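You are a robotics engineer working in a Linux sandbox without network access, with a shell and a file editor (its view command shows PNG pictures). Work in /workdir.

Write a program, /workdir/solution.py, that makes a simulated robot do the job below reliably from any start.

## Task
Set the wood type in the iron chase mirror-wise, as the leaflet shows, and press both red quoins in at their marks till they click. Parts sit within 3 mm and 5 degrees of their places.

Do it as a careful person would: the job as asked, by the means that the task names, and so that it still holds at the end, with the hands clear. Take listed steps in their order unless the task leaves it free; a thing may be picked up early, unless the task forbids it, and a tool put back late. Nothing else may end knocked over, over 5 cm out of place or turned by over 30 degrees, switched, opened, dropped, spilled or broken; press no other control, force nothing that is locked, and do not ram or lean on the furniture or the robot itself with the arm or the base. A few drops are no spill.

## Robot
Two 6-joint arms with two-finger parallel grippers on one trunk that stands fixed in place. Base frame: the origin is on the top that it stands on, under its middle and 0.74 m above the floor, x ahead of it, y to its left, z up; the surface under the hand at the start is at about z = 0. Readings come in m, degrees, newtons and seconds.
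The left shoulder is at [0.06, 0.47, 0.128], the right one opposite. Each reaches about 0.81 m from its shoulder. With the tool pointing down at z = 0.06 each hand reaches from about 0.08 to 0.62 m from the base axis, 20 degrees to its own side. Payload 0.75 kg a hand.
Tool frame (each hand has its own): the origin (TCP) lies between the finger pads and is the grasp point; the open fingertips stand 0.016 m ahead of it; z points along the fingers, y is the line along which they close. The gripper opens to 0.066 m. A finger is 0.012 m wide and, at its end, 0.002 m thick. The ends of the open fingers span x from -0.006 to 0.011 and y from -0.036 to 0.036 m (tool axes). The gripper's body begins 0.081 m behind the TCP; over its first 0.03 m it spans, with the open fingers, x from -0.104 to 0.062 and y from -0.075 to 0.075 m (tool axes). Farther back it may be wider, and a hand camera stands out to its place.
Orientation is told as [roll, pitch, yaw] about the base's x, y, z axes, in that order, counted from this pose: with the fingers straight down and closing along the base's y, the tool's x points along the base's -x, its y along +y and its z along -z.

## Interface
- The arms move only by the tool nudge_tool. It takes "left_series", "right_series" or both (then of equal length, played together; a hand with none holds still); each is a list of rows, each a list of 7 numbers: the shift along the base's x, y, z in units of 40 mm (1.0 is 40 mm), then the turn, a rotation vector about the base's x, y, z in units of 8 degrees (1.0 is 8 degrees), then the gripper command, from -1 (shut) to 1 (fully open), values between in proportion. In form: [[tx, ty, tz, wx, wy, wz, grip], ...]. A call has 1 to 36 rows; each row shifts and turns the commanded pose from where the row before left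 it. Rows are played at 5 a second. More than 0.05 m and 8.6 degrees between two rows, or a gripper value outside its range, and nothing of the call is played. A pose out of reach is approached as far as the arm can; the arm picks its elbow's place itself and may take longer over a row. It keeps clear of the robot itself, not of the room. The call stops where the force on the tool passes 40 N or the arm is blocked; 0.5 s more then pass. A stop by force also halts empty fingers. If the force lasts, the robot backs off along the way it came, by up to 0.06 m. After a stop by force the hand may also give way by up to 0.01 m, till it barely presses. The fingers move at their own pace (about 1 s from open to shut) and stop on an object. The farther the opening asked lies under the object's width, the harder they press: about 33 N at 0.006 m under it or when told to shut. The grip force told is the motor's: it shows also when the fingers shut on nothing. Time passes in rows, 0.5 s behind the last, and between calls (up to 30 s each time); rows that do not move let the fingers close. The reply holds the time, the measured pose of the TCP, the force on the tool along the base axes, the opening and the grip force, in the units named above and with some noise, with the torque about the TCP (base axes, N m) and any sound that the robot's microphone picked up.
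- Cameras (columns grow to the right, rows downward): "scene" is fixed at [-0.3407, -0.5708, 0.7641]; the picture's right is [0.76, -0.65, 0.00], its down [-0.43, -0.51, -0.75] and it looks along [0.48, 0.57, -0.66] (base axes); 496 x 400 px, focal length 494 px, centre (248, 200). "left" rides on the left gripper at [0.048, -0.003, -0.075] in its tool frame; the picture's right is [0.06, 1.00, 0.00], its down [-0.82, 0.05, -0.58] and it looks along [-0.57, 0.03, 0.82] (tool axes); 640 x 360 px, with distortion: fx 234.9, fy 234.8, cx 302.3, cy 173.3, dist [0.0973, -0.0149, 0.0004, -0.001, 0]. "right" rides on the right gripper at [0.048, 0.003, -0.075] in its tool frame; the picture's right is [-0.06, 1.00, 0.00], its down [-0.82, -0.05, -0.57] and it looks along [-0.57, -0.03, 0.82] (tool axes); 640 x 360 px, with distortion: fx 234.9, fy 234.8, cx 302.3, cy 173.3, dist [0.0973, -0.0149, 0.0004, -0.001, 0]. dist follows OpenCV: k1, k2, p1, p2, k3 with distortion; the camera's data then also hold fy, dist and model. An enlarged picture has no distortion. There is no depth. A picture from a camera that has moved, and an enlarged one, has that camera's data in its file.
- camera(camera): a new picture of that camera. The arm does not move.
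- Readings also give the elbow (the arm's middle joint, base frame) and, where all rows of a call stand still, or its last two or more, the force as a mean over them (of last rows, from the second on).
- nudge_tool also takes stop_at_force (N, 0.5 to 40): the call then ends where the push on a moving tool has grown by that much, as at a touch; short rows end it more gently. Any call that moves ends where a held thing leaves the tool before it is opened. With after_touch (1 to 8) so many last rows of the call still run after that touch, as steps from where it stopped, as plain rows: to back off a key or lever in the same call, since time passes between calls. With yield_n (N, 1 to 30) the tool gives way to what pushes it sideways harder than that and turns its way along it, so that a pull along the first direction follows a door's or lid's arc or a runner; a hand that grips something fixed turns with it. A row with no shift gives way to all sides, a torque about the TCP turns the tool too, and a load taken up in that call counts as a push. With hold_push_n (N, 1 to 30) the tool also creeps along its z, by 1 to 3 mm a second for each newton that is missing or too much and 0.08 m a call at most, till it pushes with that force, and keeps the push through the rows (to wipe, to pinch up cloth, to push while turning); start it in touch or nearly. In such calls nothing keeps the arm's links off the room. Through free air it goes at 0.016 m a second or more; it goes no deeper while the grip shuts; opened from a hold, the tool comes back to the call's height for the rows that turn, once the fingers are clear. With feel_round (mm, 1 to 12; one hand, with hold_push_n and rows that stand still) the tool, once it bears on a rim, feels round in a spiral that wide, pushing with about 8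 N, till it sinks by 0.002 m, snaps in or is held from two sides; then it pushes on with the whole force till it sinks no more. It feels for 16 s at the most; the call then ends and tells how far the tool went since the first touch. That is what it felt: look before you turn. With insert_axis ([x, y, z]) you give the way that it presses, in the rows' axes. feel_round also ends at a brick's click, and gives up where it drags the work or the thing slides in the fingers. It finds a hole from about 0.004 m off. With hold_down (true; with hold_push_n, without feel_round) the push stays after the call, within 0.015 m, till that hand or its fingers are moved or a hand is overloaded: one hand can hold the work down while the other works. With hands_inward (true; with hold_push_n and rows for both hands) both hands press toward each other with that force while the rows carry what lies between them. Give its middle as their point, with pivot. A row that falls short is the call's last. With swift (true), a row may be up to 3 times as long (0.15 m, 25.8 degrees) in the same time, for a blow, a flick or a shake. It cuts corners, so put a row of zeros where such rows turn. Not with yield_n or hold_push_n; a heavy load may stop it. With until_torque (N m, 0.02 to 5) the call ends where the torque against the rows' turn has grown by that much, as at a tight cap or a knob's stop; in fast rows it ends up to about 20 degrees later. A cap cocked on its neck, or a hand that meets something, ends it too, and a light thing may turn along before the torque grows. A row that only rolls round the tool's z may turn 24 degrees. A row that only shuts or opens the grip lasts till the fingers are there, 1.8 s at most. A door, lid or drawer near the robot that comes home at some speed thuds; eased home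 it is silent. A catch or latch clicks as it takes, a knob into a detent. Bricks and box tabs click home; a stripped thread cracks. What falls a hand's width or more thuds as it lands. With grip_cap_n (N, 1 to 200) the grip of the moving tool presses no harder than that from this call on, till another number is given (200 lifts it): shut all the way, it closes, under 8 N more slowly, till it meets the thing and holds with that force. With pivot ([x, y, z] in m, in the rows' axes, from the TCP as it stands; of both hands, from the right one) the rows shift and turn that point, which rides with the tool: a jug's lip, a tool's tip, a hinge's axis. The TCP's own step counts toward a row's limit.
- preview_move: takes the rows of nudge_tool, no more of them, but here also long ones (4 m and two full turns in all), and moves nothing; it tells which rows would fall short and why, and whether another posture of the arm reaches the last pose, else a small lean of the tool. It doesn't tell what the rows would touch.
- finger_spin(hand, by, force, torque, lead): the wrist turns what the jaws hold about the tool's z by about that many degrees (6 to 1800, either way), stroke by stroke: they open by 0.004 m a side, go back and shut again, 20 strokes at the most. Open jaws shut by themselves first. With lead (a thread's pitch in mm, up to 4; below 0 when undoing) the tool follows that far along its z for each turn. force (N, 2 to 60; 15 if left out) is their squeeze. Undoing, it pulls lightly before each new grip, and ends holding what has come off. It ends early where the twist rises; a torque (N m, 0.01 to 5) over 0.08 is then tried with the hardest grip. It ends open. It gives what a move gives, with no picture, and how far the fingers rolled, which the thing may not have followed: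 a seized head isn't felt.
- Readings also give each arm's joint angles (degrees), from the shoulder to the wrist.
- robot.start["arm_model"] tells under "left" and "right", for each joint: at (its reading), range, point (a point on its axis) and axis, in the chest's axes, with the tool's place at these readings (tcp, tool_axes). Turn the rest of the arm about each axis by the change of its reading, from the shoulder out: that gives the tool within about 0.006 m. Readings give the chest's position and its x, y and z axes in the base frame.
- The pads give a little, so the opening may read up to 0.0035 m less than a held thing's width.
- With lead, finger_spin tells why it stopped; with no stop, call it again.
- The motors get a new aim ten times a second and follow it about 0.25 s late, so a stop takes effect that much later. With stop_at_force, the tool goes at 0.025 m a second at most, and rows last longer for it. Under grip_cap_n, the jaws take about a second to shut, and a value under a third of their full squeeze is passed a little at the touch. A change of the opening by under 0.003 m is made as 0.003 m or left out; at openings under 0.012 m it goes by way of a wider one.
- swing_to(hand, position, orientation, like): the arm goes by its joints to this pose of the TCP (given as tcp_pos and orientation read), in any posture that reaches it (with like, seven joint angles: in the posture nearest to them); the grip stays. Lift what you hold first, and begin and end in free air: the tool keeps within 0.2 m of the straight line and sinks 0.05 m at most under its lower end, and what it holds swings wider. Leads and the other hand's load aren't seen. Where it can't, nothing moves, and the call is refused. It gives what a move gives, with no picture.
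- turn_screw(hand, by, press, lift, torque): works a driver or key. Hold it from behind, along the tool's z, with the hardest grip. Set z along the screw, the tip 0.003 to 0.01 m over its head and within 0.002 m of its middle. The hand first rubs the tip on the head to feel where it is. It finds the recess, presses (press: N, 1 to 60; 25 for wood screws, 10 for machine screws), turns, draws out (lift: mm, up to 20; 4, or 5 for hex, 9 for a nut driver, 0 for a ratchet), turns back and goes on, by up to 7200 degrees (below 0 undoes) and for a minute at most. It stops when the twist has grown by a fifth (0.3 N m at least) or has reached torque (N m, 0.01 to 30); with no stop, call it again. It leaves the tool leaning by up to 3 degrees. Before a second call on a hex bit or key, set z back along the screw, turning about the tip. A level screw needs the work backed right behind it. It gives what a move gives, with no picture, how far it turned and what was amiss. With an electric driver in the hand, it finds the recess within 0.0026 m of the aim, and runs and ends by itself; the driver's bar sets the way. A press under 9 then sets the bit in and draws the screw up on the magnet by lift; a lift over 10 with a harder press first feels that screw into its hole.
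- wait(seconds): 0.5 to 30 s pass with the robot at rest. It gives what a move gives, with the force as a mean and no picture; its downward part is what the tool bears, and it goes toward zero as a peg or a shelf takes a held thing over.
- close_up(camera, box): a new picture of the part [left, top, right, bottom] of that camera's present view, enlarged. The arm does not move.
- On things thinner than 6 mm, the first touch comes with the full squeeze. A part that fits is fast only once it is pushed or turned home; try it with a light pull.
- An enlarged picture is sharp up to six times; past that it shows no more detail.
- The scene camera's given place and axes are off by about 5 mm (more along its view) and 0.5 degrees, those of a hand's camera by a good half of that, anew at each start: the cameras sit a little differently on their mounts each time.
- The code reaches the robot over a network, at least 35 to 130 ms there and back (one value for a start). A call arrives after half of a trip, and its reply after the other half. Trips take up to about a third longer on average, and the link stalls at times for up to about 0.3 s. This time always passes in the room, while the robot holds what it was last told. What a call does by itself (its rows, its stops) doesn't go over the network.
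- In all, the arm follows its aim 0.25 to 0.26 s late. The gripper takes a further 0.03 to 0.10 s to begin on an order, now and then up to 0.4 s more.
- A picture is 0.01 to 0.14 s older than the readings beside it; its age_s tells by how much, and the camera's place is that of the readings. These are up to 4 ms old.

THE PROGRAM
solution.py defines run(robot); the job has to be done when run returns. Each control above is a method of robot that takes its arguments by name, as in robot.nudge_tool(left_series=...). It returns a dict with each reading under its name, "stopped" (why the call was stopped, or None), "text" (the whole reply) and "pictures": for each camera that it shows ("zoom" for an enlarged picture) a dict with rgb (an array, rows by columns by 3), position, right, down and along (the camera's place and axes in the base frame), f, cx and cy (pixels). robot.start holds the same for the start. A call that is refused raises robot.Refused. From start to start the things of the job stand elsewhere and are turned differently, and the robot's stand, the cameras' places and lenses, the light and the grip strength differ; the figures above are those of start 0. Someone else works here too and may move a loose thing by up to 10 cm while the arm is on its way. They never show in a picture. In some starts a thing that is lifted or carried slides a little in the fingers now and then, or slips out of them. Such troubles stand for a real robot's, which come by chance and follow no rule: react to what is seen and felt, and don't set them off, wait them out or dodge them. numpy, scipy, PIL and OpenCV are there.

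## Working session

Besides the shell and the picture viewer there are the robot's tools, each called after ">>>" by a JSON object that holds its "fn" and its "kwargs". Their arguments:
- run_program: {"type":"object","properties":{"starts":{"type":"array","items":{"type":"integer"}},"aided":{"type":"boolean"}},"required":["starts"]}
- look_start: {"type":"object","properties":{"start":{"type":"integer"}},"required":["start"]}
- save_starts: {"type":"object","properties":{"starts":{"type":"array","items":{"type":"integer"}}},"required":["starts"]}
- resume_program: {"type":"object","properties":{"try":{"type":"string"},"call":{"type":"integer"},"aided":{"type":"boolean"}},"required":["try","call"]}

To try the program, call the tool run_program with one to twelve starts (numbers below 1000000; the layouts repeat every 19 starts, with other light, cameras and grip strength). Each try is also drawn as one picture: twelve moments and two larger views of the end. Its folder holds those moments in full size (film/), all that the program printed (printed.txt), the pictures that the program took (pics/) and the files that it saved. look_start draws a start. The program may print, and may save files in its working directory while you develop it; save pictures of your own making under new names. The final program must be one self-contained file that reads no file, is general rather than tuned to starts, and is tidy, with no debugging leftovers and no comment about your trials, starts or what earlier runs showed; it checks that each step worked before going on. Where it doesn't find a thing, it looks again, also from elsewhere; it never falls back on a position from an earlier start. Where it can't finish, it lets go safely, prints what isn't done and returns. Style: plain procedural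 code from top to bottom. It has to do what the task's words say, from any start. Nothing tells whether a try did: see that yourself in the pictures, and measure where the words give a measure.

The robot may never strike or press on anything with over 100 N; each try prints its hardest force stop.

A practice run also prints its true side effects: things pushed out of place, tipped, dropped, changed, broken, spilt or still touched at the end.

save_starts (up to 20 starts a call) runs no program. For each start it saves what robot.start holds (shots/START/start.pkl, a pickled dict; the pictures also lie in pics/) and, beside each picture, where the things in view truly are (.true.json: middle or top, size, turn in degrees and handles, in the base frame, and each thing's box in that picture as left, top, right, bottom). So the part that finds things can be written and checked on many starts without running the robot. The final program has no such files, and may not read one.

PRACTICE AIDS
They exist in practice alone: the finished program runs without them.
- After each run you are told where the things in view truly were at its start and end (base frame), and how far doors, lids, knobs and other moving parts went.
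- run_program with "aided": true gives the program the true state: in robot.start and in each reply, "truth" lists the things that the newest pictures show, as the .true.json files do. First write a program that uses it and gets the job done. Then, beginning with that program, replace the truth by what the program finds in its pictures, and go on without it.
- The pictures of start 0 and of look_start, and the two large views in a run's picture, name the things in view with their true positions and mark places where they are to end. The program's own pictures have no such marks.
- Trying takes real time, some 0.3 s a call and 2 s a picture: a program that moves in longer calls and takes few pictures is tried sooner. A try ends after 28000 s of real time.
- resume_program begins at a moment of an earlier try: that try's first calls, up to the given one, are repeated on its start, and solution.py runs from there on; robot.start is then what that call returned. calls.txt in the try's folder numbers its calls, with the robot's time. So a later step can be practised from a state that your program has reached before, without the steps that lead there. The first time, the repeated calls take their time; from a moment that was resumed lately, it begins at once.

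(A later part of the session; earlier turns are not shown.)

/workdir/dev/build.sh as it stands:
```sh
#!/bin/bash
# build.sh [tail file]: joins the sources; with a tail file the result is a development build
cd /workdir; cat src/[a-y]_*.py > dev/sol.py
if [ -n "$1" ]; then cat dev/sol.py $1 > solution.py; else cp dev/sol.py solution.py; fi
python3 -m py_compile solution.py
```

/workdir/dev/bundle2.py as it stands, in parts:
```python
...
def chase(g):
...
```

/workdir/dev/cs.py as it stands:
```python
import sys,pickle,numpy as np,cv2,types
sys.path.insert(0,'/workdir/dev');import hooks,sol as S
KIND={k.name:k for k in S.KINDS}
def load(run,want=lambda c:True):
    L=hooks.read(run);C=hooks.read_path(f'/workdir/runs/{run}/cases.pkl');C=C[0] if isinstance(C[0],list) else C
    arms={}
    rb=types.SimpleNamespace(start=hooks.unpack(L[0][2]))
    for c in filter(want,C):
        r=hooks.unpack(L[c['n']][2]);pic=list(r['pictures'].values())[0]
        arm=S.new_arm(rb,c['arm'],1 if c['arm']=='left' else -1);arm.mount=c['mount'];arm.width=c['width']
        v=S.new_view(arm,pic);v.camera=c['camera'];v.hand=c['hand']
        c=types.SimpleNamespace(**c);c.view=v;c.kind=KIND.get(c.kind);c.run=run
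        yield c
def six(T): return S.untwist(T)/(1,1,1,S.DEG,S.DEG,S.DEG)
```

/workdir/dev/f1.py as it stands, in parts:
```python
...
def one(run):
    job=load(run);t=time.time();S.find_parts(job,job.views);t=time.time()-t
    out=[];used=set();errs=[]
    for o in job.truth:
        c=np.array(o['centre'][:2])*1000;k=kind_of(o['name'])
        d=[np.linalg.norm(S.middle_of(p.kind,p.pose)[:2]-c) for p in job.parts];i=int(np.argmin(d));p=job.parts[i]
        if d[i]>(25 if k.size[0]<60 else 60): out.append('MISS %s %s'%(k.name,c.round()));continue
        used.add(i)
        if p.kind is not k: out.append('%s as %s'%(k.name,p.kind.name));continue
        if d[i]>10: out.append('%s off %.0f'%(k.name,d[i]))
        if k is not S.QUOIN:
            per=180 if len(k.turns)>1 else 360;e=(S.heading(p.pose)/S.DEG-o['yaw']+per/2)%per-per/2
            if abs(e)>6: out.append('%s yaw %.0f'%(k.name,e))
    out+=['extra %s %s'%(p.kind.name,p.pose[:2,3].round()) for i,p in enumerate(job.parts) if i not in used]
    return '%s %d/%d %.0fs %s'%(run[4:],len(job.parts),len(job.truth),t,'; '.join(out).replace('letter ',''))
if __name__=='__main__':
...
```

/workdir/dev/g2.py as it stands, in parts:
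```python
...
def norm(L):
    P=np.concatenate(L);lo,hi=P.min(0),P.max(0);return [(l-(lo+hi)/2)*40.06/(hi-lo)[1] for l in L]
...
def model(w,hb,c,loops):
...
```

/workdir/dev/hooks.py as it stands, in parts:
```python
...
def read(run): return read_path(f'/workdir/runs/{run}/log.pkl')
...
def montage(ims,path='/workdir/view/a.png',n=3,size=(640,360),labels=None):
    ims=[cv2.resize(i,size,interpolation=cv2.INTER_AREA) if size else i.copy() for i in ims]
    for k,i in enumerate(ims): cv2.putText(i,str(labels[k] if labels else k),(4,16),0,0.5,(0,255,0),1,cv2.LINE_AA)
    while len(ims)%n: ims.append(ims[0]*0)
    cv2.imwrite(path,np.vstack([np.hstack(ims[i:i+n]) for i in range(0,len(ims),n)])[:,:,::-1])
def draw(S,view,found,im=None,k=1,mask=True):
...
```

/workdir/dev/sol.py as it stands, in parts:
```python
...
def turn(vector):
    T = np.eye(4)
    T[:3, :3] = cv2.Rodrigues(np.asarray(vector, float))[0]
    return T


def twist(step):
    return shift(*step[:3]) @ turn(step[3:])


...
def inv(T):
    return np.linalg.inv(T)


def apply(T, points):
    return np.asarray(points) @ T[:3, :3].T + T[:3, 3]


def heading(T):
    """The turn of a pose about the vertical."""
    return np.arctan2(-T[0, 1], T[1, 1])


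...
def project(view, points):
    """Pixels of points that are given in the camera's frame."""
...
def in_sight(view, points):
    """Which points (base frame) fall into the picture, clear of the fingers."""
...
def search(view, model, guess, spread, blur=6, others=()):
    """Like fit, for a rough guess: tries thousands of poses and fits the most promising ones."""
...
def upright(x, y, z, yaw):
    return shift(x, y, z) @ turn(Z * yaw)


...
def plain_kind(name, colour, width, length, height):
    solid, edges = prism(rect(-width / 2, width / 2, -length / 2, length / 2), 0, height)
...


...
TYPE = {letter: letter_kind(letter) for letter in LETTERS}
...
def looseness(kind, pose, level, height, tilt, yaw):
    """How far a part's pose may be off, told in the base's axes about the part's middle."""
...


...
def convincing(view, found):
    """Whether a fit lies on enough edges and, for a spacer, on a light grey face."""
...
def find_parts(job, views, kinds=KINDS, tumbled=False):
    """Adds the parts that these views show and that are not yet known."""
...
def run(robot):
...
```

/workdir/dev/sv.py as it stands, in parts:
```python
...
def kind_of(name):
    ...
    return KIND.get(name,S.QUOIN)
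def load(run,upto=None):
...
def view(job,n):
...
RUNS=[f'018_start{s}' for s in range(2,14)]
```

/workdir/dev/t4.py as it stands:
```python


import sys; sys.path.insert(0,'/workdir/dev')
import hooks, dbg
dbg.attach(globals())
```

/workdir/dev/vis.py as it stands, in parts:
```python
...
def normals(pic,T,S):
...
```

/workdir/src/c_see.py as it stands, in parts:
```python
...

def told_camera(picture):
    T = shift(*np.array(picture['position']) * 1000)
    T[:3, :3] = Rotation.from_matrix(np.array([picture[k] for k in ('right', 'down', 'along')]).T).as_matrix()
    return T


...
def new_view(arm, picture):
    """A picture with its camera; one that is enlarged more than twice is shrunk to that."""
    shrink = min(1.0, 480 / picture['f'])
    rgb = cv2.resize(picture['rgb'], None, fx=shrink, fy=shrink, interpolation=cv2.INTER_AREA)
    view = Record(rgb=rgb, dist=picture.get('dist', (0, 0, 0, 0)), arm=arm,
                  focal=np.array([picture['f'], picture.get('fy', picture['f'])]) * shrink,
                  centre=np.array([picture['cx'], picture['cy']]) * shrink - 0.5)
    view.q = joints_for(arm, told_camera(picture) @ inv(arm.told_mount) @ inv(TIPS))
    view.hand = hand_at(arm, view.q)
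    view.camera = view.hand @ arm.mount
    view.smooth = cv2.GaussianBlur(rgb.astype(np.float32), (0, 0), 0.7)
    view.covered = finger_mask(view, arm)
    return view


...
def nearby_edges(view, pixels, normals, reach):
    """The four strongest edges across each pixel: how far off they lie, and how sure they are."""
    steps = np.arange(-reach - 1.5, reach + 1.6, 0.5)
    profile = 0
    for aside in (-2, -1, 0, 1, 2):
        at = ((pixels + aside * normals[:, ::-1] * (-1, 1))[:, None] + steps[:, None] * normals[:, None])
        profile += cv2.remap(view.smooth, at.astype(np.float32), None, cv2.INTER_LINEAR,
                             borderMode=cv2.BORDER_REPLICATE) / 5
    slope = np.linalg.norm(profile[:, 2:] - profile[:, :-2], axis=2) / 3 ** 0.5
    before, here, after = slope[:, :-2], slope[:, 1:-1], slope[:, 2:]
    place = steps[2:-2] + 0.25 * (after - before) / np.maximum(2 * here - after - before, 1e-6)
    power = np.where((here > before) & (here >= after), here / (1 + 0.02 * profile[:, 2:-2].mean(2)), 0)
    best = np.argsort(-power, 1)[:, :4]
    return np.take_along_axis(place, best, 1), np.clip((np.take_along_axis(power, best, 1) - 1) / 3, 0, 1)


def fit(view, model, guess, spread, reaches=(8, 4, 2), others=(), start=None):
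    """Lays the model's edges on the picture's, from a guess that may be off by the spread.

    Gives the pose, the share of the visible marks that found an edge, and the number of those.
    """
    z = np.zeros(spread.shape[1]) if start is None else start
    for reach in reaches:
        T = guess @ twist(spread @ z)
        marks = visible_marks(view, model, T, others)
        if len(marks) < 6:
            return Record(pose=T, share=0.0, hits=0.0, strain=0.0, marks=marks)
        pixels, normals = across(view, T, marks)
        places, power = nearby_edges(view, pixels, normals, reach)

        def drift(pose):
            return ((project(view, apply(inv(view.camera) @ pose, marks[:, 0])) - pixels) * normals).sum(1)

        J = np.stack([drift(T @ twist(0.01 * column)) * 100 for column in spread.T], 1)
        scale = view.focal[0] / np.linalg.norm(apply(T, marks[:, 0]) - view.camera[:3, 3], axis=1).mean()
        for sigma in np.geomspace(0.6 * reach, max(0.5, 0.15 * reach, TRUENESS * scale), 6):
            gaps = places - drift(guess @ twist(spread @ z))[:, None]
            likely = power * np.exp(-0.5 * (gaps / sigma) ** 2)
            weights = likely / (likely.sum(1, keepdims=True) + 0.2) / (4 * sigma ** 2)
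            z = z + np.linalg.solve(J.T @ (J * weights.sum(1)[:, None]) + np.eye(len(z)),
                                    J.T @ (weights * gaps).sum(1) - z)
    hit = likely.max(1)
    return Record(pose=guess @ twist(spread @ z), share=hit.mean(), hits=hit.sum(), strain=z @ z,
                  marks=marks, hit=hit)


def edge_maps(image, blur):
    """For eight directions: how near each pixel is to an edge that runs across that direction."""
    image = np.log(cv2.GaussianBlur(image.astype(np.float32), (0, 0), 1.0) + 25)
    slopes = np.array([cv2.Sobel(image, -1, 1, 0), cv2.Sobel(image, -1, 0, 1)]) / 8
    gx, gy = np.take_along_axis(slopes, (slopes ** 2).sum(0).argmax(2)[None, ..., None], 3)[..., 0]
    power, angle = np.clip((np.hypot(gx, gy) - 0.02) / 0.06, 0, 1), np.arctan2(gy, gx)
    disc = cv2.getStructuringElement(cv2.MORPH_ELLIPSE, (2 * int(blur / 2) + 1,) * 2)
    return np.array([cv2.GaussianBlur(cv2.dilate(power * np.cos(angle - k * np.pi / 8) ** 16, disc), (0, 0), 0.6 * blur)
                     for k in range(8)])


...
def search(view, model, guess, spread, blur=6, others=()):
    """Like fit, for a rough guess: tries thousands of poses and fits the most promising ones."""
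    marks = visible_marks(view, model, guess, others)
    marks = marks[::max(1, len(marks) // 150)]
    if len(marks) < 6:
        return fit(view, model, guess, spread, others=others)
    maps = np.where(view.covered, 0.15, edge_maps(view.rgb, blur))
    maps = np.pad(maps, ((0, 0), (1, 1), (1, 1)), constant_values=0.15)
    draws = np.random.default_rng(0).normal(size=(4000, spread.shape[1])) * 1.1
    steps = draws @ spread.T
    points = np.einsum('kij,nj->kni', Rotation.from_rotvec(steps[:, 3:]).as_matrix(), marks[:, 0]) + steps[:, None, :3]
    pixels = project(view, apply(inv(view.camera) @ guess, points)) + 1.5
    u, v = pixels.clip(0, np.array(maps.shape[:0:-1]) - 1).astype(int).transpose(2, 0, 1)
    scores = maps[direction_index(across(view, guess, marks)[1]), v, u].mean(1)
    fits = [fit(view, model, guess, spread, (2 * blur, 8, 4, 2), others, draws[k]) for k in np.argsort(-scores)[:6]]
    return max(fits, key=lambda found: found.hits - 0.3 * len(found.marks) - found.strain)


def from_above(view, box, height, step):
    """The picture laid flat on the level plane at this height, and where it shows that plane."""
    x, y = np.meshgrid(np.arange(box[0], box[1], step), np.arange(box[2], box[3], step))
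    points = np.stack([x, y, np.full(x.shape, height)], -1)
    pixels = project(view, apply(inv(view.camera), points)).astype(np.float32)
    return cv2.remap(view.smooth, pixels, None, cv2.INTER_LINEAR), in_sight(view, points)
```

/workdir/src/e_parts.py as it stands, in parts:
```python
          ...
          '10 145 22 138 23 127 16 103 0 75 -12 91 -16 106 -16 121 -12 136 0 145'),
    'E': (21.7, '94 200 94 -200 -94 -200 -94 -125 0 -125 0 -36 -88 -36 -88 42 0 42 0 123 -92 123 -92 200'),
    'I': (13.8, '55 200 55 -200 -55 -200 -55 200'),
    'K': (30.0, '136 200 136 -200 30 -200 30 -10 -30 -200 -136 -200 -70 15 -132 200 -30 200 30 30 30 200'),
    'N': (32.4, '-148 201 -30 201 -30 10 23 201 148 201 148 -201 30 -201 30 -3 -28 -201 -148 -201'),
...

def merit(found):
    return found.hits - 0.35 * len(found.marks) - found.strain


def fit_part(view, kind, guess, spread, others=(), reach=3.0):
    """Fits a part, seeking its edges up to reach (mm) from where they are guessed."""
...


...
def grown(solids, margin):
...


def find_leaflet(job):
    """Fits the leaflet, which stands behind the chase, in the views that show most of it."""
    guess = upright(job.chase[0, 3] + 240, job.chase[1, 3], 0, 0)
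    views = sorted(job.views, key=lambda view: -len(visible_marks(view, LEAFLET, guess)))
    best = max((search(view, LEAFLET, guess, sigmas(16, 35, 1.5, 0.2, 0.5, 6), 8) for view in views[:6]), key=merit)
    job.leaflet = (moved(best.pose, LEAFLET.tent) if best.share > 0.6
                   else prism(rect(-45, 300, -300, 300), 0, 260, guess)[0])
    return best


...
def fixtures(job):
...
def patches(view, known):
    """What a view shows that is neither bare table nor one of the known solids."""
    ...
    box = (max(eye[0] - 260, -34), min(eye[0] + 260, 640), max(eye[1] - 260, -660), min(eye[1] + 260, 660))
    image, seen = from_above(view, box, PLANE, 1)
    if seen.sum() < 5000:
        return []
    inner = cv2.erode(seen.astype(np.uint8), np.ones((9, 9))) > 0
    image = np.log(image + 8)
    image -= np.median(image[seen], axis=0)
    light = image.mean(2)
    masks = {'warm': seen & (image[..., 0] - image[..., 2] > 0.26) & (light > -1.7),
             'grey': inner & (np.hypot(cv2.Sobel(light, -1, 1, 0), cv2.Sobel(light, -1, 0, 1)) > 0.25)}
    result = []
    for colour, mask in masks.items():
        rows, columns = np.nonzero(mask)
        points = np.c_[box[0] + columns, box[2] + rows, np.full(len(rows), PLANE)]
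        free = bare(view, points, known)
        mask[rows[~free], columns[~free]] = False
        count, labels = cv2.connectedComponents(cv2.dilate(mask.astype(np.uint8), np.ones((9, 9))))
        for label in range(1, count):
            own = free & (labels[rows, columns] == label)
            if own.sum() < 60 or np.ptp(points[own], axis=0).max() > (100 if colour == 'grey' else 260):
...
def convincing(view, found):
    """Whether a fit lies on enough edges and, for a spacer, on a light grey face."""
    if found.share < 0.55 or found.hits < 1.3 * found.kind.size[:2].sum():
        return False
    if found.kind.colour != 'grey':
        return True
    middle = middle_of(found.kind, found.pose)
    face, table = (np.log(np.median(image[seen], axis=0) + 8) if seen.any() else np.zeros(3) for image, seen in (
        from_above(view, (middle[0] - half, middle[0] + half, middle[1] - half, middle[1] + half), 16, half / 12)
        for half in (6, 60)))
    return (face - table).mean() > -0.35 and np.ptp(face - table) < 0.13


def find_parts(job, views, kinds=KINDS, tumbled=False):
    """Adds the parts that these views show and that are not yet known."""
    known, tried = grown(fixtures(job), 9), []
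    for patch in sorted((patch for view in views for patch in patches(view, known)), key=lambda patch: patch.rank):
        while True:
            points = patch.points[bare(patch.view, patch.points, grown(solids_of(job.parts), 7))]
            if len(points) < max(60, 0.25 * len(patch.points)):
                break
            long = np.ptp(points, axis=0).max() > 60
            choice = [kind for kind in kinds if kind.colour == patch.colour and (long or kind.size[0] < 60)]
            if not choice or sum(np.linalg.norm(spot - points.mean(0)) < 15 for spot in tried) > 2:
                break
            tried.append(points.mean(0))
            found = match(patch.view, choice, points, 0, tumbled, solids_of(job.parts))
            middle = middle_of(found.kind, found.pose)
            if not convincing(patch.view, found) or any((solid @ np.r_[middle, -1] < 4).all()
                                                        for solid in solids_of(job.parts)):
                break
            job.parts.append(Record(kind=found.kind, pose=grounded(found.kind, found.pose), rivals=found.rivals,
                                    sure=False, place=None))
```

View /workdir/view/a.png

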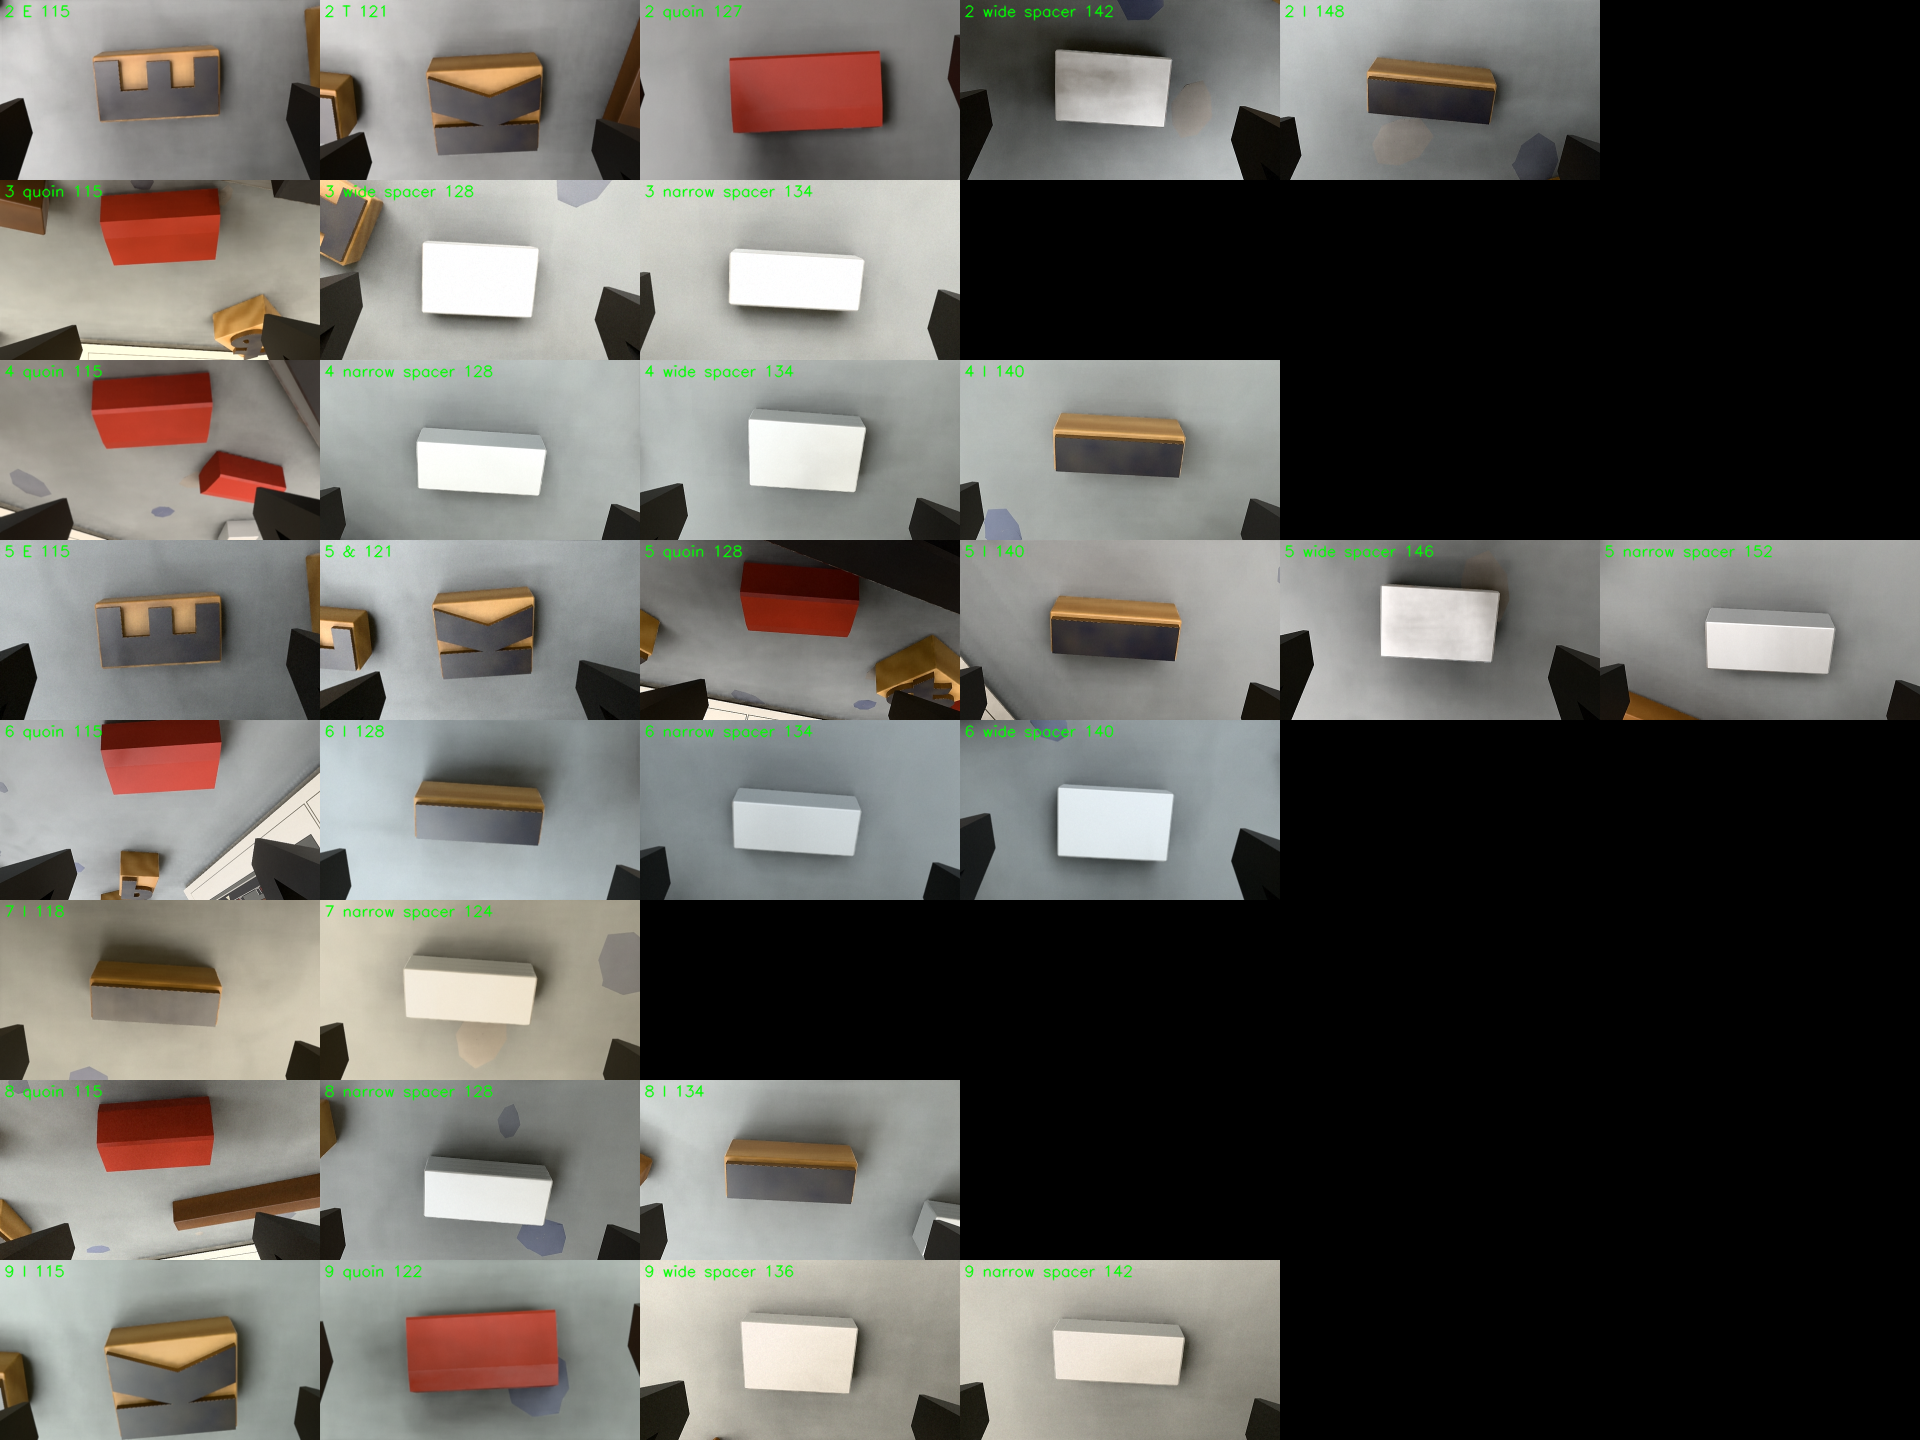

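```bash
cd /workdir/dev; python3 - <<'E'
from sv import *
ims=[]
for run,n,L in(('018_start9',115,'K'),('018_start5',121,'K'),('018_start5',115,'E'),('018_start4',140,'I')):
    job=load(run);v=view(job,n)
    T,N=pickle.load(open(f'/workdir/runs/{run}/notes.pkl','rb'))
    p=[x[2] for x in N if x[0]==n][0]
    pose=S.upright(*p[:2,3],0,-np.pi/2 if L!='I' else S.heading(p))
    k=S.TYPE[L] if L!='K' else S.plain_kind('k','wood',33.8,42,20)
    f=S.search(v,k,pose,S.looseness(k,pose,4,0.5,0.4,3),6)
    print(run,L,f.share,six(S.inv(pose)@f.pose))
    x,y=np.meshgrid(np.arange(-20,20,.1),np.arange(24,-24,-.1))
    uv=S.project(v,S.apply(S.inv(v.camera)@f.pose,np.stack([x,y,x*0+23],-1))).astype(np.float32)
    im=cv2.remap(v.rgb,uv,None,cv2.INTER_CUBIC)
    for t in range(-20,21,5):
        cv2.line(im,(int((t+20)/.1),0),(int((t+20)/.1),599),(0,255,0) if t==0 else (0,160,255),1);cv2.line(im,(0,int((24-t)/.1)),(499,int((24-t)/.1)),(0,255,0) if t==0 else (0,160,255),1)
    ims.append(im)
hooks.montage(ims,n=4,size=None)
E
```

```text
018_start9 K 0.7159325595610165 [ 9.91  3.14  0.51 -0.13 -0.24  2.75]
018_start5 K 0.6930661173492277 [-0.79  0.82  1.02 -0.17 -0.19  3.36]
018_start5 E 0.6138833234333043 [-0.9  -1.26  1.01 -0.16  0.42 -5.61]
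018_start4 I 0.7160357289774387 [ 1.97 -0.31 -0.45 -0.22 -0.22  0.42]
```

View /workdir/view/a.png

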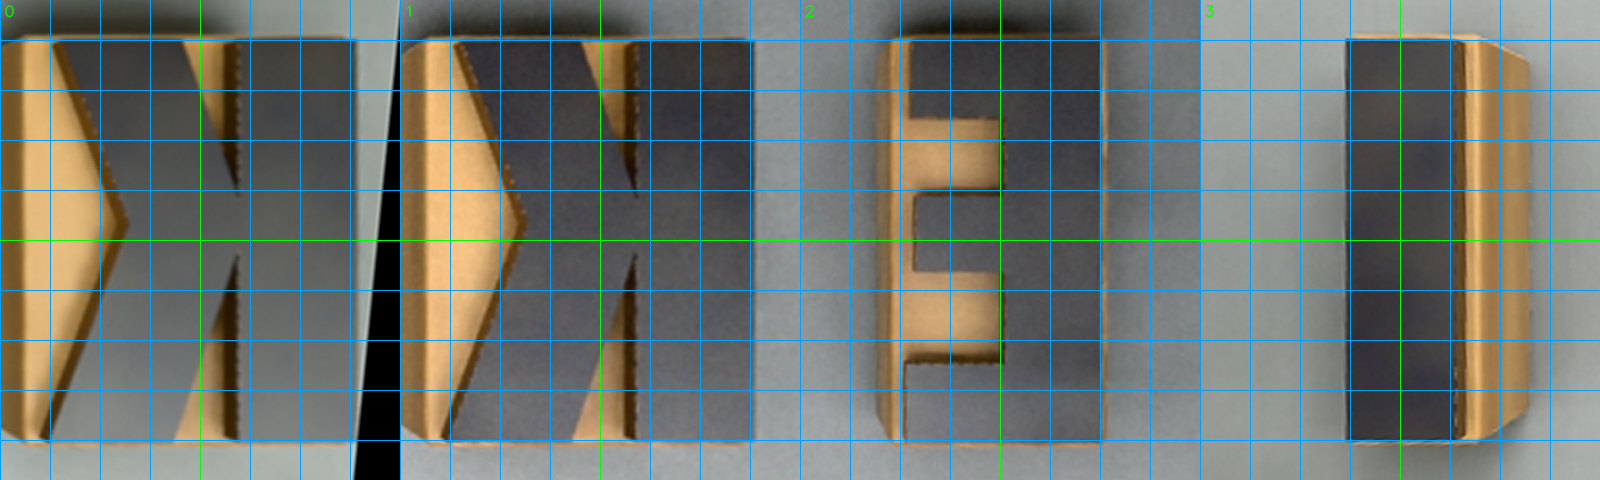

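```bash
cd /workdir; python3 - <<'E'
import re
p='src/e_parts.py';s=open(p).read()
s=s.replace("""(21.7, '94 200 94 -200 -94 -200 -94 -125 0 -125 0 -36 -88 -36 -88 42 0 42 0 123 -92 123 -92 200')""","""(22.4, '98 200 98 -200 -98 -200 -98 -123 2 -123 2 -31 -88 -31 -88 46 2 46 2 122 -93 122 -93 200')""")
s=s.replace("""(30.0, '136 200 136 -200 30 -200 30 -10 -30 -200 -136 -200 -70 15 -132 200 -30 200 30 30 30 200')""","""(33.5, '153 200 153 -200 37 -200 37 -13 -28 -200 -153 -200 -74 18 -140 200 -20 200 37 43 37 200')""")
open(p,'w').write(s)
E
dev/build.sh dev/t4.py; cd dev; cat cs.py; cat > f3.py <<'E'
from sv import *
from multiprocessing import Pool
def feats(v,gain,blur):
    im=cv2.GaussianBlur(v.rgb.astype(np.float32),(0,0),blur)
    im=np.log(im+50)*50
    l=im.mean(2);c=(im[...,0]-im[...,2]);g=im[...,1]-(im[...,0]+im[...,2])/2
    return np.stack([l,c*gain,g*gain],-1)
def make(a,b):
    def nearby_edges(view, pixels, normals, reach):
        steps = np.arange(-reach - 1.5, reach + 1.6, 0.5)
        profile = 0
        for aside in (-2, -1, 0, 1, 2):
            at = ((pixels + aside * normals[:, ::-1] * (-1, 1))[:, None] + steps[:, None] * normals[:, None])
            profile += cv2.remap(view.f, at.astype(np.float32), None, cv2.INTER_LINEAR,borderMode=cv2.BORDER_REPLICATE) / 5
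        slope = np.linalg.norm(profile[:, 2:] - profile[:, :-2], axis=2)
        before, here, after = slope[:, :-2], slope[:, 1:-1], slope[:, 2:]
        place = steps[2:-2] + 0.25 * (after - before) / np.maximum(2 * here - after - before, 1e-6)
        power = np.where((here > before) & (here >= after), here, 0)
        best = np.argsort(-power, 1)[:, :4]
        return np.take_along_axis(place, best, 1), np.clip((np.take_along_axis(power, best, 1) - a) / b, 0, 1)
    return nearby_edges
VAR=[(0.4,.7,1,3),(0.4,.7,.5,1.5),(1,.7,1,3),(1,.7,.7,2),(1,.7,.5,1.2),(2,.7,1,3),(2,.7,1,1.5),(1,.4,1,2)]
def one(run):
    job=load(run);out=[]
    noise=[np.median(np.abs(np.diff(feats(v,1,.7),axis=0))[~v.covered[1:]],axis=0) for v in job.views[::6]]
    print(run,'noise',np.mean(noise,0),flush=True)
    for o in job.truth:
        c=np.array(o['centre'][:2])*1000;k=kind_of(o['name'])
        if k is S.QUOIN or k.size[0]>60: continue
        pose=S.upright(*c,0,o['yaw']*S.DEG)
        vs=[v for v in job.views if S.in_sight(v,S.apply(pose,k.corners)).all()]
        vs=sorted(vs,key=lambda v:np.linalg.norm(v.camera[:2,3]-c))[:2]
        for v in vs:
            v.f=feats(v,1,.7);S.nearby_edges=make(.7,2)
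            p=S.search(v,k,pose,S.looseness(k,pose,4,1,0.4,2),4).pose
            row=[]
            for g,bl,a,b in VAR:
                v.f=feats(v,g,bl);S.nearby_edges=make(a,b)
                f=S.fit_part(v,k,p,S.looseness(k,p,2.5,2,.5,4))
                riv=[(kk,p@S.turn(S.Z*y)) for kk in S.KINDS if kk.colour==k.colour and kk.size[0]<60 and (abs(kk.size[0]-k.size[0])<6 or k.colour=='grey') for y in (0,np.pi)[:1+(len(kk.turns)==1)] if not(kk is k and (y==0 or k.name[-1] in 'SN'))]
                m=max([S.merit(S.fit_part(v,kk,pp,S.looseness(kk,pp,2.5,2,.5,4))) for kk,pp in riv] or [-99])
                row.append((f.share,S.merit(f)-m))
            out.append((k.colour,row))
    return out
if __name__=='__main__':
    with Pool(2) as P: R=sum(P.map(one,RUNS[::2]+[RUNS[5]]),[])
    for col in('wood','grey'):
        A=np.array([r for c,r in R if c==col])
        for i,v in enumerate(VAR): print(col,v,len(A),'share',np.percentile(A[:,i,0],(2,10,50)),'lead',np.percentile(A[:,i,1],(2,10,50)),'wrong',(A[:,i,1]<0).sum())
E
time OMP_NUM_THREADS=1 python3 f3.py
```

```text
import sys,pickle,numpy as np,cv2,types
sys.path.insert(0,'/workdir/dev');import hooks,sol as S
KIND={k.name:k for k in S.KINDS}
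def load(run,want=lambda c:True):
    L=hooks.read(run);C=hooks.read_path(f'/workdir/runs/{run}/cases.pkl');C=C[0] if isinstance(C[0],list) else C
    arms={}
    rb=types.SimpleNamespace(start=hooks.unpack(L[0][2]))
    for c in filter(want,C):
        r=hooks.unpack(L[c['n']][2]);pic=list(r['pictures'].values())[0]
        arm=S.new_arm(rb,c['arm'],1 if c['arm']=='left' else -1);arm.mount=c['mount'];arm.width=c['width']
        v=S.new_view(arm,pic);v.camera=c['camera'];v.hand=c['hand']
        c=types.SimpleNamespace(**c);c.view=v;c.kind=KIND.get(c.kind);c.run=run
        yield c
def six(T): return S.untwist(T)/(1,1,1,S.DEG,S.DEG,S.DEG)
018_start4 noise [0.15 0.07 0.05]
018_start2 noise [0.17 0.08 0.06]
018_start6 noise [0.14 0.07 0.05]
018_start8 noise [0.22 0.12 0.09]
018_start10 noise [0.2  0.11 0.08]
018_start12 noise [0.19 0.1  0.08]
018_start7 noise [0.12 0.06 0.04]
wood (0.4, 0.7, 1, 3) 160 share [0.35 0.48 0.64] lead [ 6.71 26.21 57.08] wrong 1
wood (0.4, 0.7, 0.5, 1.5) 160 share [0.54 0.59 0.72] lead [11.61 26.98 59.  ] wrong 0
wood (1, 0.7, 1, 3) 160 share [0.46 0.57 0.71] lead [14.07 25.83 65.01] wrong 2
wood (1, 0.7, 0.7, 2) 160 share [0.51 0.6  0.72] lead [13.24 23.27 65.01] wrong 2
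wood (1, 0.7, 0.5, 1.2) 160 share [0.53 0.61 0.73] lead [-3.74 21.84 61.33] wrong 4
wood (2, 0.7, 1, 3) 160 share [0.45 0.5  0.66] lead [-15.16   7.95  51.57] wrong 10
wood (2, 0.7, 1, 1.5) 160 share [0.45 0.51 0.67] lead [-26.01   5.75  50.58] wrong 12
wood (1, 0.4, 1, 2) 160 share [0.56 0.65 0.78] lead [14.53 28.74 66.  ] wrong 0
grey (0.4, 0.7, 1, 3) 28 share [0.33 0.35 0.51] lead [ 3.08  7.58 40.19] wrong 0
grey (0.4, 0.7, 0.5, 1.5) 28 share [0.37 0.43 0.57] lead [-0.2  21.43 44.58] wrong 1
grey (1, 0.7, 1, 3) 28 share [0.33 0.35 0.51] lead [ 3.09  6.81 40.97] wrong 0
grey (1, 0.7, 0.7, 2) 28 share [0.35 0.42 0.55] lead [ 2.84 19.02 45.65] wrong 1
grey (1, 0.7, 0.5, 1.2) 28 share [0.38 0.44 0.58] lead [-4.91 20.2  44.83] wrong 1
grey (2, 0.7, 1, 3) 28 share [0.34 0.36 0.51] lead [ 3.2   8.99 40.52] wrong 1
grey (2, 0.7, 1, 1.5) 28 share [0.36 0.41 0.55] lead [ 3.64 18.58 44.5 ] wrong 1
grey (1, 0.4, 1, 2) 28 share [0.42 0.46 0.62] lead [19.82 27.54 55.3 ] wrong 0
real	2m23.130s
user	4m7.953s
sys	0m5.321s
```

```bash
cd /workdir/dev; sed -i 's/^VAR=.*/VAR=[(0.7,.4,.5,1.5),(0.7,.4,1,2),(0.7,.1,1,2),(0.5,.4,.7,1.5),(0.7,.4,.6,-1),(0.7,.4,.6,-.5),(0.7,.1,.8,-.8)]/; s/np.clip((np.take_along_axis(power, best, 1) - a) \/ b, 0, 1)/mp(np.take_along_axis(power, best, 1),a,b)/' f3.py; sed -i 's/^def make(a,b):/def mp(s,a,b):\n    s=np.maximum(s-a,0)\n    return np.minimum(s\/b,1) if b>0 else s\/(s-b)\ndef make(a,b):/' f3.py; time OMP_NUM_THREADS=1 python3 f3.py | grep -v noise
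```

```text
wood (0.7, 0.4, 0.5, 1.5) 160 share [0.59 0.67 0.78] lead [ 9.03 26.31 64.61] wrong 0
wood (0.7, 0.4, 1, 2) 160 share [0.57 0.65 0.77] lead [13.35 29.25 68.15] wrong 0
wood (0.7, 0.1, 1, 2) 160 share [0.57 0.65 0.78] lead [12.18 29.57 66.75] wrong 0
wood (0.5, 0.4, 0.7, 1.5) 160 share [0.58 0.65 0.78] lead [11.51 27.54 61.99] wrong 0
wood (0.7, 0.4, 0.6, -1) 160 share [0.48 0.55 0.68] lead [13.63 25.16 59.31] wrong 0
wood (0.7, 0.4, 0.6, -0.5) 160 share [0.53 0.61 0.73] lead [11.29 24.46 61.23] wrong 0
wood (0.7, 0.1, 0.8, -0.8) 160 share [0.5  0.57 0.7 ] lead [13.59 25.96 62.36] wrong 0
grey (0.7, 0.4, 0.5, 1.5) 28 share [0.44 0.53 0.65] lead [11.85 27.96 52.61] wrong 0
grey (0.7, 0.4, 1, 2) 28 share [0.42 0.46 0.62] lead [19.59 27.54 55.36] wrong 0
grey (0.7, 0.1, 1, 2) 28 share [0.43 0.47 0.64] lead [20.87 28.14 56.48] wrong 0
grey (0.5, 0.4, 0.7, 1.5) 28 share [0.43 0.51 0.65] lead [14.82 28.29 52.29] wrong 0
grey (0.7, 0.4, 0.6, -1) 28 share [0.37 0.43 0.55] lead [15.85 25.68 45.93] wrong 0
grey (0.7, 0.4, 0.6, -0.5) 28 share [0.41 0.48 0.6 ] lead [11.65 26.04 49.78] wrong 0
grey (0.7, 0.1, 0.8, -0.8) 28 share [0.38 0.44 0.58] lead [16.64 23.39 50.47] wrong 0
real	1m57.819s
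user	3m25.992s
sys	0m5.458s
```

```bash
cd /workdir; python3 - <<'E'
p='src/c_see.py';s=open(p).read()
s=s.replace("""    view.smooth = cv2.GaussianBlur(rgb.astype(np.float32), (0, 0), 0.7)
""","""    view.tones = np.log(rgb + np.float32(50)) @ TONES
""")
s=s.replace("""

def told_camera(picture):""","""
TONES = np.float32([(16.7, 35, -17.5), (16.7, 0, 35), (16.7, -35, -17.5)])      # lightness, warmth and greenness


def told_camera(picture):""")
s=s.replace("profile += cv2.remap(view.smooth,","profile += cv2.remap(view.tones,")
s=s.replace("axis=2) / 3 ** 0.5\n","axis=2)\n")
s=s.replace("here / (1 + 0.02 * profile[:, 2:-2].mean(2)), 0)","here, 0)")
s=s.replace("np.clip((np.take_along_axis(power, best, 1) - 1) / 3, 0, 1)","np.clip((np.take_along_axis(power, best, 1) - 0.9) / 2, 0, 1)")
s=s.replace("""    hit = likely.max(1)
    return Record(pose=guess @ twist(spread @ z), share=hit.mean(), hits=hit.sum(), strain=z @ z,
                  marks=marks, hit=hit)""","""    hit = likely.max(1)
    clear = np.where(model.gleams & ((marks[:, 2:] @ T[2, :3]).max(1) < 0.7), 0.2, 1)
    return Record(pose=guess @ twist(spread @ z), share=hit @ clear / clear.sum(), hits=hit @ clear,
                  count=clear.sum(), strain=z @ z, marks=marks, hit=hit)""")
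s=s.replace("share=0.0, hits=0.0, strain=0.0, marks=marks)","share=0.0, hits=0.0, count=0.0, strain=0.0, marks=marks)")
s=s.replace("key=lambda found: found.hits - 0.3 * len(found.marks) - found.strain)","key=merit)")
s=s.replace("""def edge_maps(image, blur):""","""def merit(found):
    return found.hits - 0.4 * found.count - found.strain


def edge_maps(image, blur):""")
s=s.replace("cv2.remap(view.smooth, pixels, None, cv2.INTER_LINEAR), in_sight","cv2.remap(view.rgb, pixels, None, cv2.INTER_LINEAR).astype(np.float32), in_sight")
open(p,'w').write(s)
p='src/e_parts.py';s=open(p).read()
s=s.replace("""def merit(found):
    return found.hits - 0.35 * len(found.marks) - found.strain


""","")
old=s[s.index("    masks = {'warm'"):s.index("    result = []\n    for colour, mask")]
s=s.replace(old,"""    warmth = image[..., 0] - image[..., 2]
    ground = cv2.medianBlur(np.clip(np.where(seen, light, 0) * 100 + 128, 0, 255).astype(np.uint8), 71) / 100 - 1.28
    masks = {'warm': seen & (warmth > 0.26) & (light > -1.7),
             'grey': cv2.erode(np.uint8(seen & (abs(warmth) < 0.13) & (light > ground + 0.12)), np.ones((7, 7))) > 0}
""")
open(p,'w').write(s)
E
dev/build.sh dev/t4.py; cd dev; cat > f4.py <<'E'
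from sv import *
from multiprocessing import Pool
def one(run):
    job=load(run);out=[]
    f=S.find_leaflet(job)
    known=S.grown(S.fixtures(job),9)
    ps=[p for v in job.views for p in S.patches(v,known)]
    g=[p for p in ps if p.colour=='grey']
    out.append('leaflet %.2f %s'%(f.share,six(f.pose)[[0,1,5]].round()-np.r_[job.chase[:2,3],0].round()))
    used=set()
    for o in job.truth:
        if 'spacer' not in o['name']: continue
        c=np.array(o['centre'][:2])*1000;k=kind_of(o['name']);pose=S.upright(*c,0,o['yaw']*S.DEG)
        n=sum(S.in_sight(v,S.apply(pose,k.corners)).all() and abs(v.camera[:2,3]-c).max()<240 for v in job.views)
        m=[i for i,p in enumerate(g) if np.linalg.norm(p.points.mean(0)[:2]-c)<20];used|=set(m)
        out.append('%s %d/%d'%(k.name,len(m),n))
    tr=np.array([o['centre'][:2] for o in job.truth])*1000
    out.append('false grey %d'%(len(g)-len(used)))
    out.append('false warm %s'%[tuple(p.points.mean(0)[:2].astype(int).tolist()) for p in ps if p.colour!='grey' and np.linalg.norm(tr[:,None]-p.points[::5,:2],axis=2).min()>(25) and np.linalg.norm(p.points.mean(0)[:2]-(230,-400))>90 and p.points.mean(0)[0]<540 and abs(p.points.mean(0)[1])<540][:12])
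    return run[4:]+' '+'; '.join(out)
if __name__=='__main__':
    with Pool(2) as P:
        for s in P.imap(one,RUNS): print(s,flush=True)
E
time OMP_NUM_THREADS=1 python3 f4.py
```

```text
start2 leaflet 0.77 [255.  54.   4.]; wide spacer 6/3; narrow spacer 2/3; false grey 52; false warm [(398, 232), (405, 233), (317, 154), (368, -391), (371, -388), (390, -237), (152, -18), (387, -252)]
start3 leaflet 0.68 [233.  -4.  -0.]; wide spacer 6/2; narrow spacer 7/5; false grey 24; false warm [(118, 160), (111, 153), (117, 157), (228, 237), (320, -399), (394, -196), (328, -380), (378, -336)]
start4 leaflet 0.66 [255. -33.  -3.]; wide spacer 3/2; narrow spacer 7/3; false grey 22; false warm [(394, 394), (159, -61), (413, -14), (206, 340), (413, -14), (231, 333), (412, -12), (338, 344), (340, 349), (406, -9), (412, -13), (146, -11)]
start5 leaflet 0.73 [226.  41.   0.]; wide spacer 7/5; narrow spacer 3/2; false grey 38; false warm [(380, 398), (380, 402), (376, 243), (379, 243), (380, 259), (311, -332), (310, -329), (398, -275), (315, -330), (310, -324), (416, -263), (154, -17)]
start6 leaflet 0.65 [256. -61.  -9.]; wide spacer 7/4; narrow spacer 3/2; false grey 22; false warm [(126, -64), (403, 126), (315, -440), (325, -213), (333, -234), (457, -151), (464, -152), (464, -153), (475, -359), (305, -452)]
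start7 leaflet 0.63 [265. -30.  -6.]; wide spacer 5/4; narrow spacer 6/4; false grey 30; false warm [(388, 277), (393, 409), (387, 259), (390, 270), (397, 419), (287, -307), (430, -318)]
start8 leaflet 0.73 [253.  40.   7.]; wide spacer 5/5; narrow spacer 8/5; false grey 9; false warm [(116, 239), (400, -76), (245, 191), (184, 290), (411, -92), (471, 47), (260, 190), (408, -87), (408, -98), (408, -98), (409, -100), (479, -91)]
start9 leaflet 0.66 [258. -66.   5.]; wide spacer 5/3; narrow spacer 5/3; false grey 27; false warm [(247, 168), (397, 183), (236, 164), (537, 65), (385, 177), (367, -393), (374, -396)]
start10 leaflet 0.74 [250.  12.  10.]; wide spacer 4/3; narrow spacer 3/3; false grey 49; false warm [(363, 395), (368, 191), (366, 398), (348, 243), (438, -49), (154, -101), (439, -54), (351, 253), (437, -51), (413, 322), (324, -188), (441, -56)]
start11 leaflet 0.63 [244.  27.   0.]; wide spacer 4/4; narrow spacer 4/3; false grey 16; false warm [(106, 324), (101, 318), (295, -483), (296, -482), (303, -475), (298, -476), (323, -495), (309, -488)]
start12 leaflet 0.70 [253. 113.  -9.]; wide spacer 6/5; narrow spacer 8/5; false grey 27; false warm [(201, 130), (113, -73), (336, 175), (354, 185), (397, -327), (402, -326)]
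start13 leaflet 0.65 [233. -37.  -4.]; wide spacer 7/3; narrow spacer 4/3; false grey 51; false warm [(168, 237), (162, 237), (180, 234), (300, -190), (332, -328)]
real	0m24.574s
user	0m46.464s
sys	0m1.737s
```

```bash
cd /workdir; python3 - <<'E'
p='src/e_parts.py';s=open(p).read()
s=s.replace("if best.share > 0.6\n","if best.share > 0.5\n")
s=s.replace("if found.share < 0.55 or found.hits < 1.3 * found.kind.size[:2].sum():","if found.share < 0.55 or found.hits < 1.2 * found.kind.size[:2].sum():")
s=s.replace("return (face - table).mean() > -0.35 and np.ptp(face - table) < 0.13","return (face - table).mean() > 0.05 and np.ptp(face - table) < 0.13")
s=s.replace("""                                    sure=False, place=None))""","""                                    sure=False, place=None, found=found))""")
open(p,'w').write(s)
E
dev/build.sh dev/t4.py; cd dev; sed -i "s/out+=\['extra %s %s'%(p.kind.name,p.pose\[:2,3\].round())/out+=['extra %s %s %.2f'%(p.kind.name,p.pose[:2,3].round(),p.found.share)/; s/for i,p in enumerate(job.parts) if i not in used\]/for i,p in enumerate(job.parts) if i not in used and not(p.kind.name[-2:] in(' E',' K') and p.pose[1,3]<-320)];out.append('min %.2f grey %.2f'%(min(job.parts[i].found.share for i in used),min(job.parts[i].found.share if job.parts[i].kind.gleams else 1 for i in used)))/; s/job=load(run);t=time.time();/job=load(run);S.find_leaflet(job);t=time.time();/" f1.py; time OMP_NUM_THREADS=1 python3 f1.py
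```

```text
start2 19/17 21s min 0.59 grey 0.67
start3 18/17 21s N yaw 180; MISS narrow spacer [397. 294.]; min 0.66 grey 0.73
start4 19/16 20s N yaw 179; extra quoin [406. -24.] 0.59; min 0.56 grey 0.69
start5 19/17 28s min 0.61 grey 0.65
start6 18/16 18s MISS narrow spacer [319. 369.]; extra quoin [ 462. -143.] 0.70; min 0.64 grey 0.64
start7 19/18 18s min 0.55 grey 0.55
start8 19/16 18s N yaw -180; extra quoin [ 408. -100.] 0.62; min 0.62 grey 0.62
start9 20/18 17s extra I [624. 601.] 0.69; min 0.60 grey 0.60
start10 19/16 20s N yaw 179; extra quoin [451. -63.] 0.85; min 0.56 grey 0.56
start11 20/17 17s P as I; extra I [  72. -266.] 0.61; min 0.60 grey 0.66
start12 18/21 16s MISS narrow spacer [128.  52.]; MISS quoin [700. 470.]; MISS quoin [624.  -9.]; min 0.65 grey 0.66
start13 19/18 23s narrow spacer as wide spacer; thick reglet off 11; K off 10; min 0.59 grey 0.59
real	2m16.747s
user	4m17.844s
sys	0m1.974s
```

```bash
cd /workdir/dev; cat > f5.py <<'E'
from sv import *
ims=[];labs=[]
for a in sys.argv[1:]:
    s,x,y=a.split(',');job=load(f'018_start{s}');c=np.array([float(x),float(y)]);S.find_leaflet(job)
    m0=S.match
    def match(view,kinds,points,*a):
        f=m0(view,kinds,points,*a)
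        if np.linalg.norm(points.mean(0)[:2]-c)<35:
            print(s,view.n,len(points),points.mean(0).round(),f.kind.name,'share %.2f hits %.0f strain %.1f'%(f.share,f.hits,f.strain),S.convincing(view,f),six(f.pose).round())
            uv=S.project(view,S.apply(S.inv(view.camera),np.r_[c,10]))
            ims.append(cv2.getRectSubPix(hooks.draw(S,view,f,k=3,mask=False),(260,240),tuple((uv*3).tolist())));labs.append(f'{s} {view.n}')
        return f
    S.match=match;S.find_parts(job,job.views);S.match=m0
hooks.montage(ims,n=6,size=None,labels=labs)
E
python3 f5.py 3,397,294 6,319,369 12,128,52 11,72,-266
```

```text
3 34 273 [398. 294.  12.] wide spacer share 0.43 hits 63 strain 0.5 False [402. 297.   0.   0.  -0.  39.]
3 30 287 [399. 297.  12.] narrow spacer share 0.49 hits 67 strain 4.6 False [399. 294.   3.   1.  -0.  39.]
3 8 297 [400. 290.  12.] narrow spacer share 0.48 hits 65 strain 6.8 False [395. 294.   3.  -0.  -1.  39.]
6 8 261 [322. 371.  12.] narrow spacer share 0.51 hits 70 strain 5.2 False [ 318.  373.    4.    0.   -0. -131.]
6 10 312 [325. 370.  12.] wide spacer share 0.53 hits 85 strain 1.5 False [ 320.  368.   -0.   -0.   -1. -132.]
6 12 197 [321. 371.  12.] narrow spacer share 0.35 hits 38 strain 2.1 False [321. 371.   1.  -0.  -0.  49.]
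12 20 353 [134.  50.  12.] narrow spacer share 0.39 hits 49 strain 11.1 False [134.  54.   5.  -0.   0.   9.]
12 18 355 [133.  50.  12.] narrow spacer share 0.52 hits 71 strain 8.4 False [ 135.   55.    5.   -0.   -1. -171.]
12 57 346 [133.  56.  12.] narrow spacer share 0.53 hits 73 strain 4.3 False [133.  50.   4.   0.  -0.   9.]
11 53 239 [  76. -286.   12.] letter I share 0.64 hits 188 strain 6.3 True [  75. -279.   -3.    1.   -1.   99.]
11 53 126 [  67. -260.   12.] letter I share 0.61 hits 108 strain 2.3 True [  72. -266.    0.   -0.    0.   99.]
```

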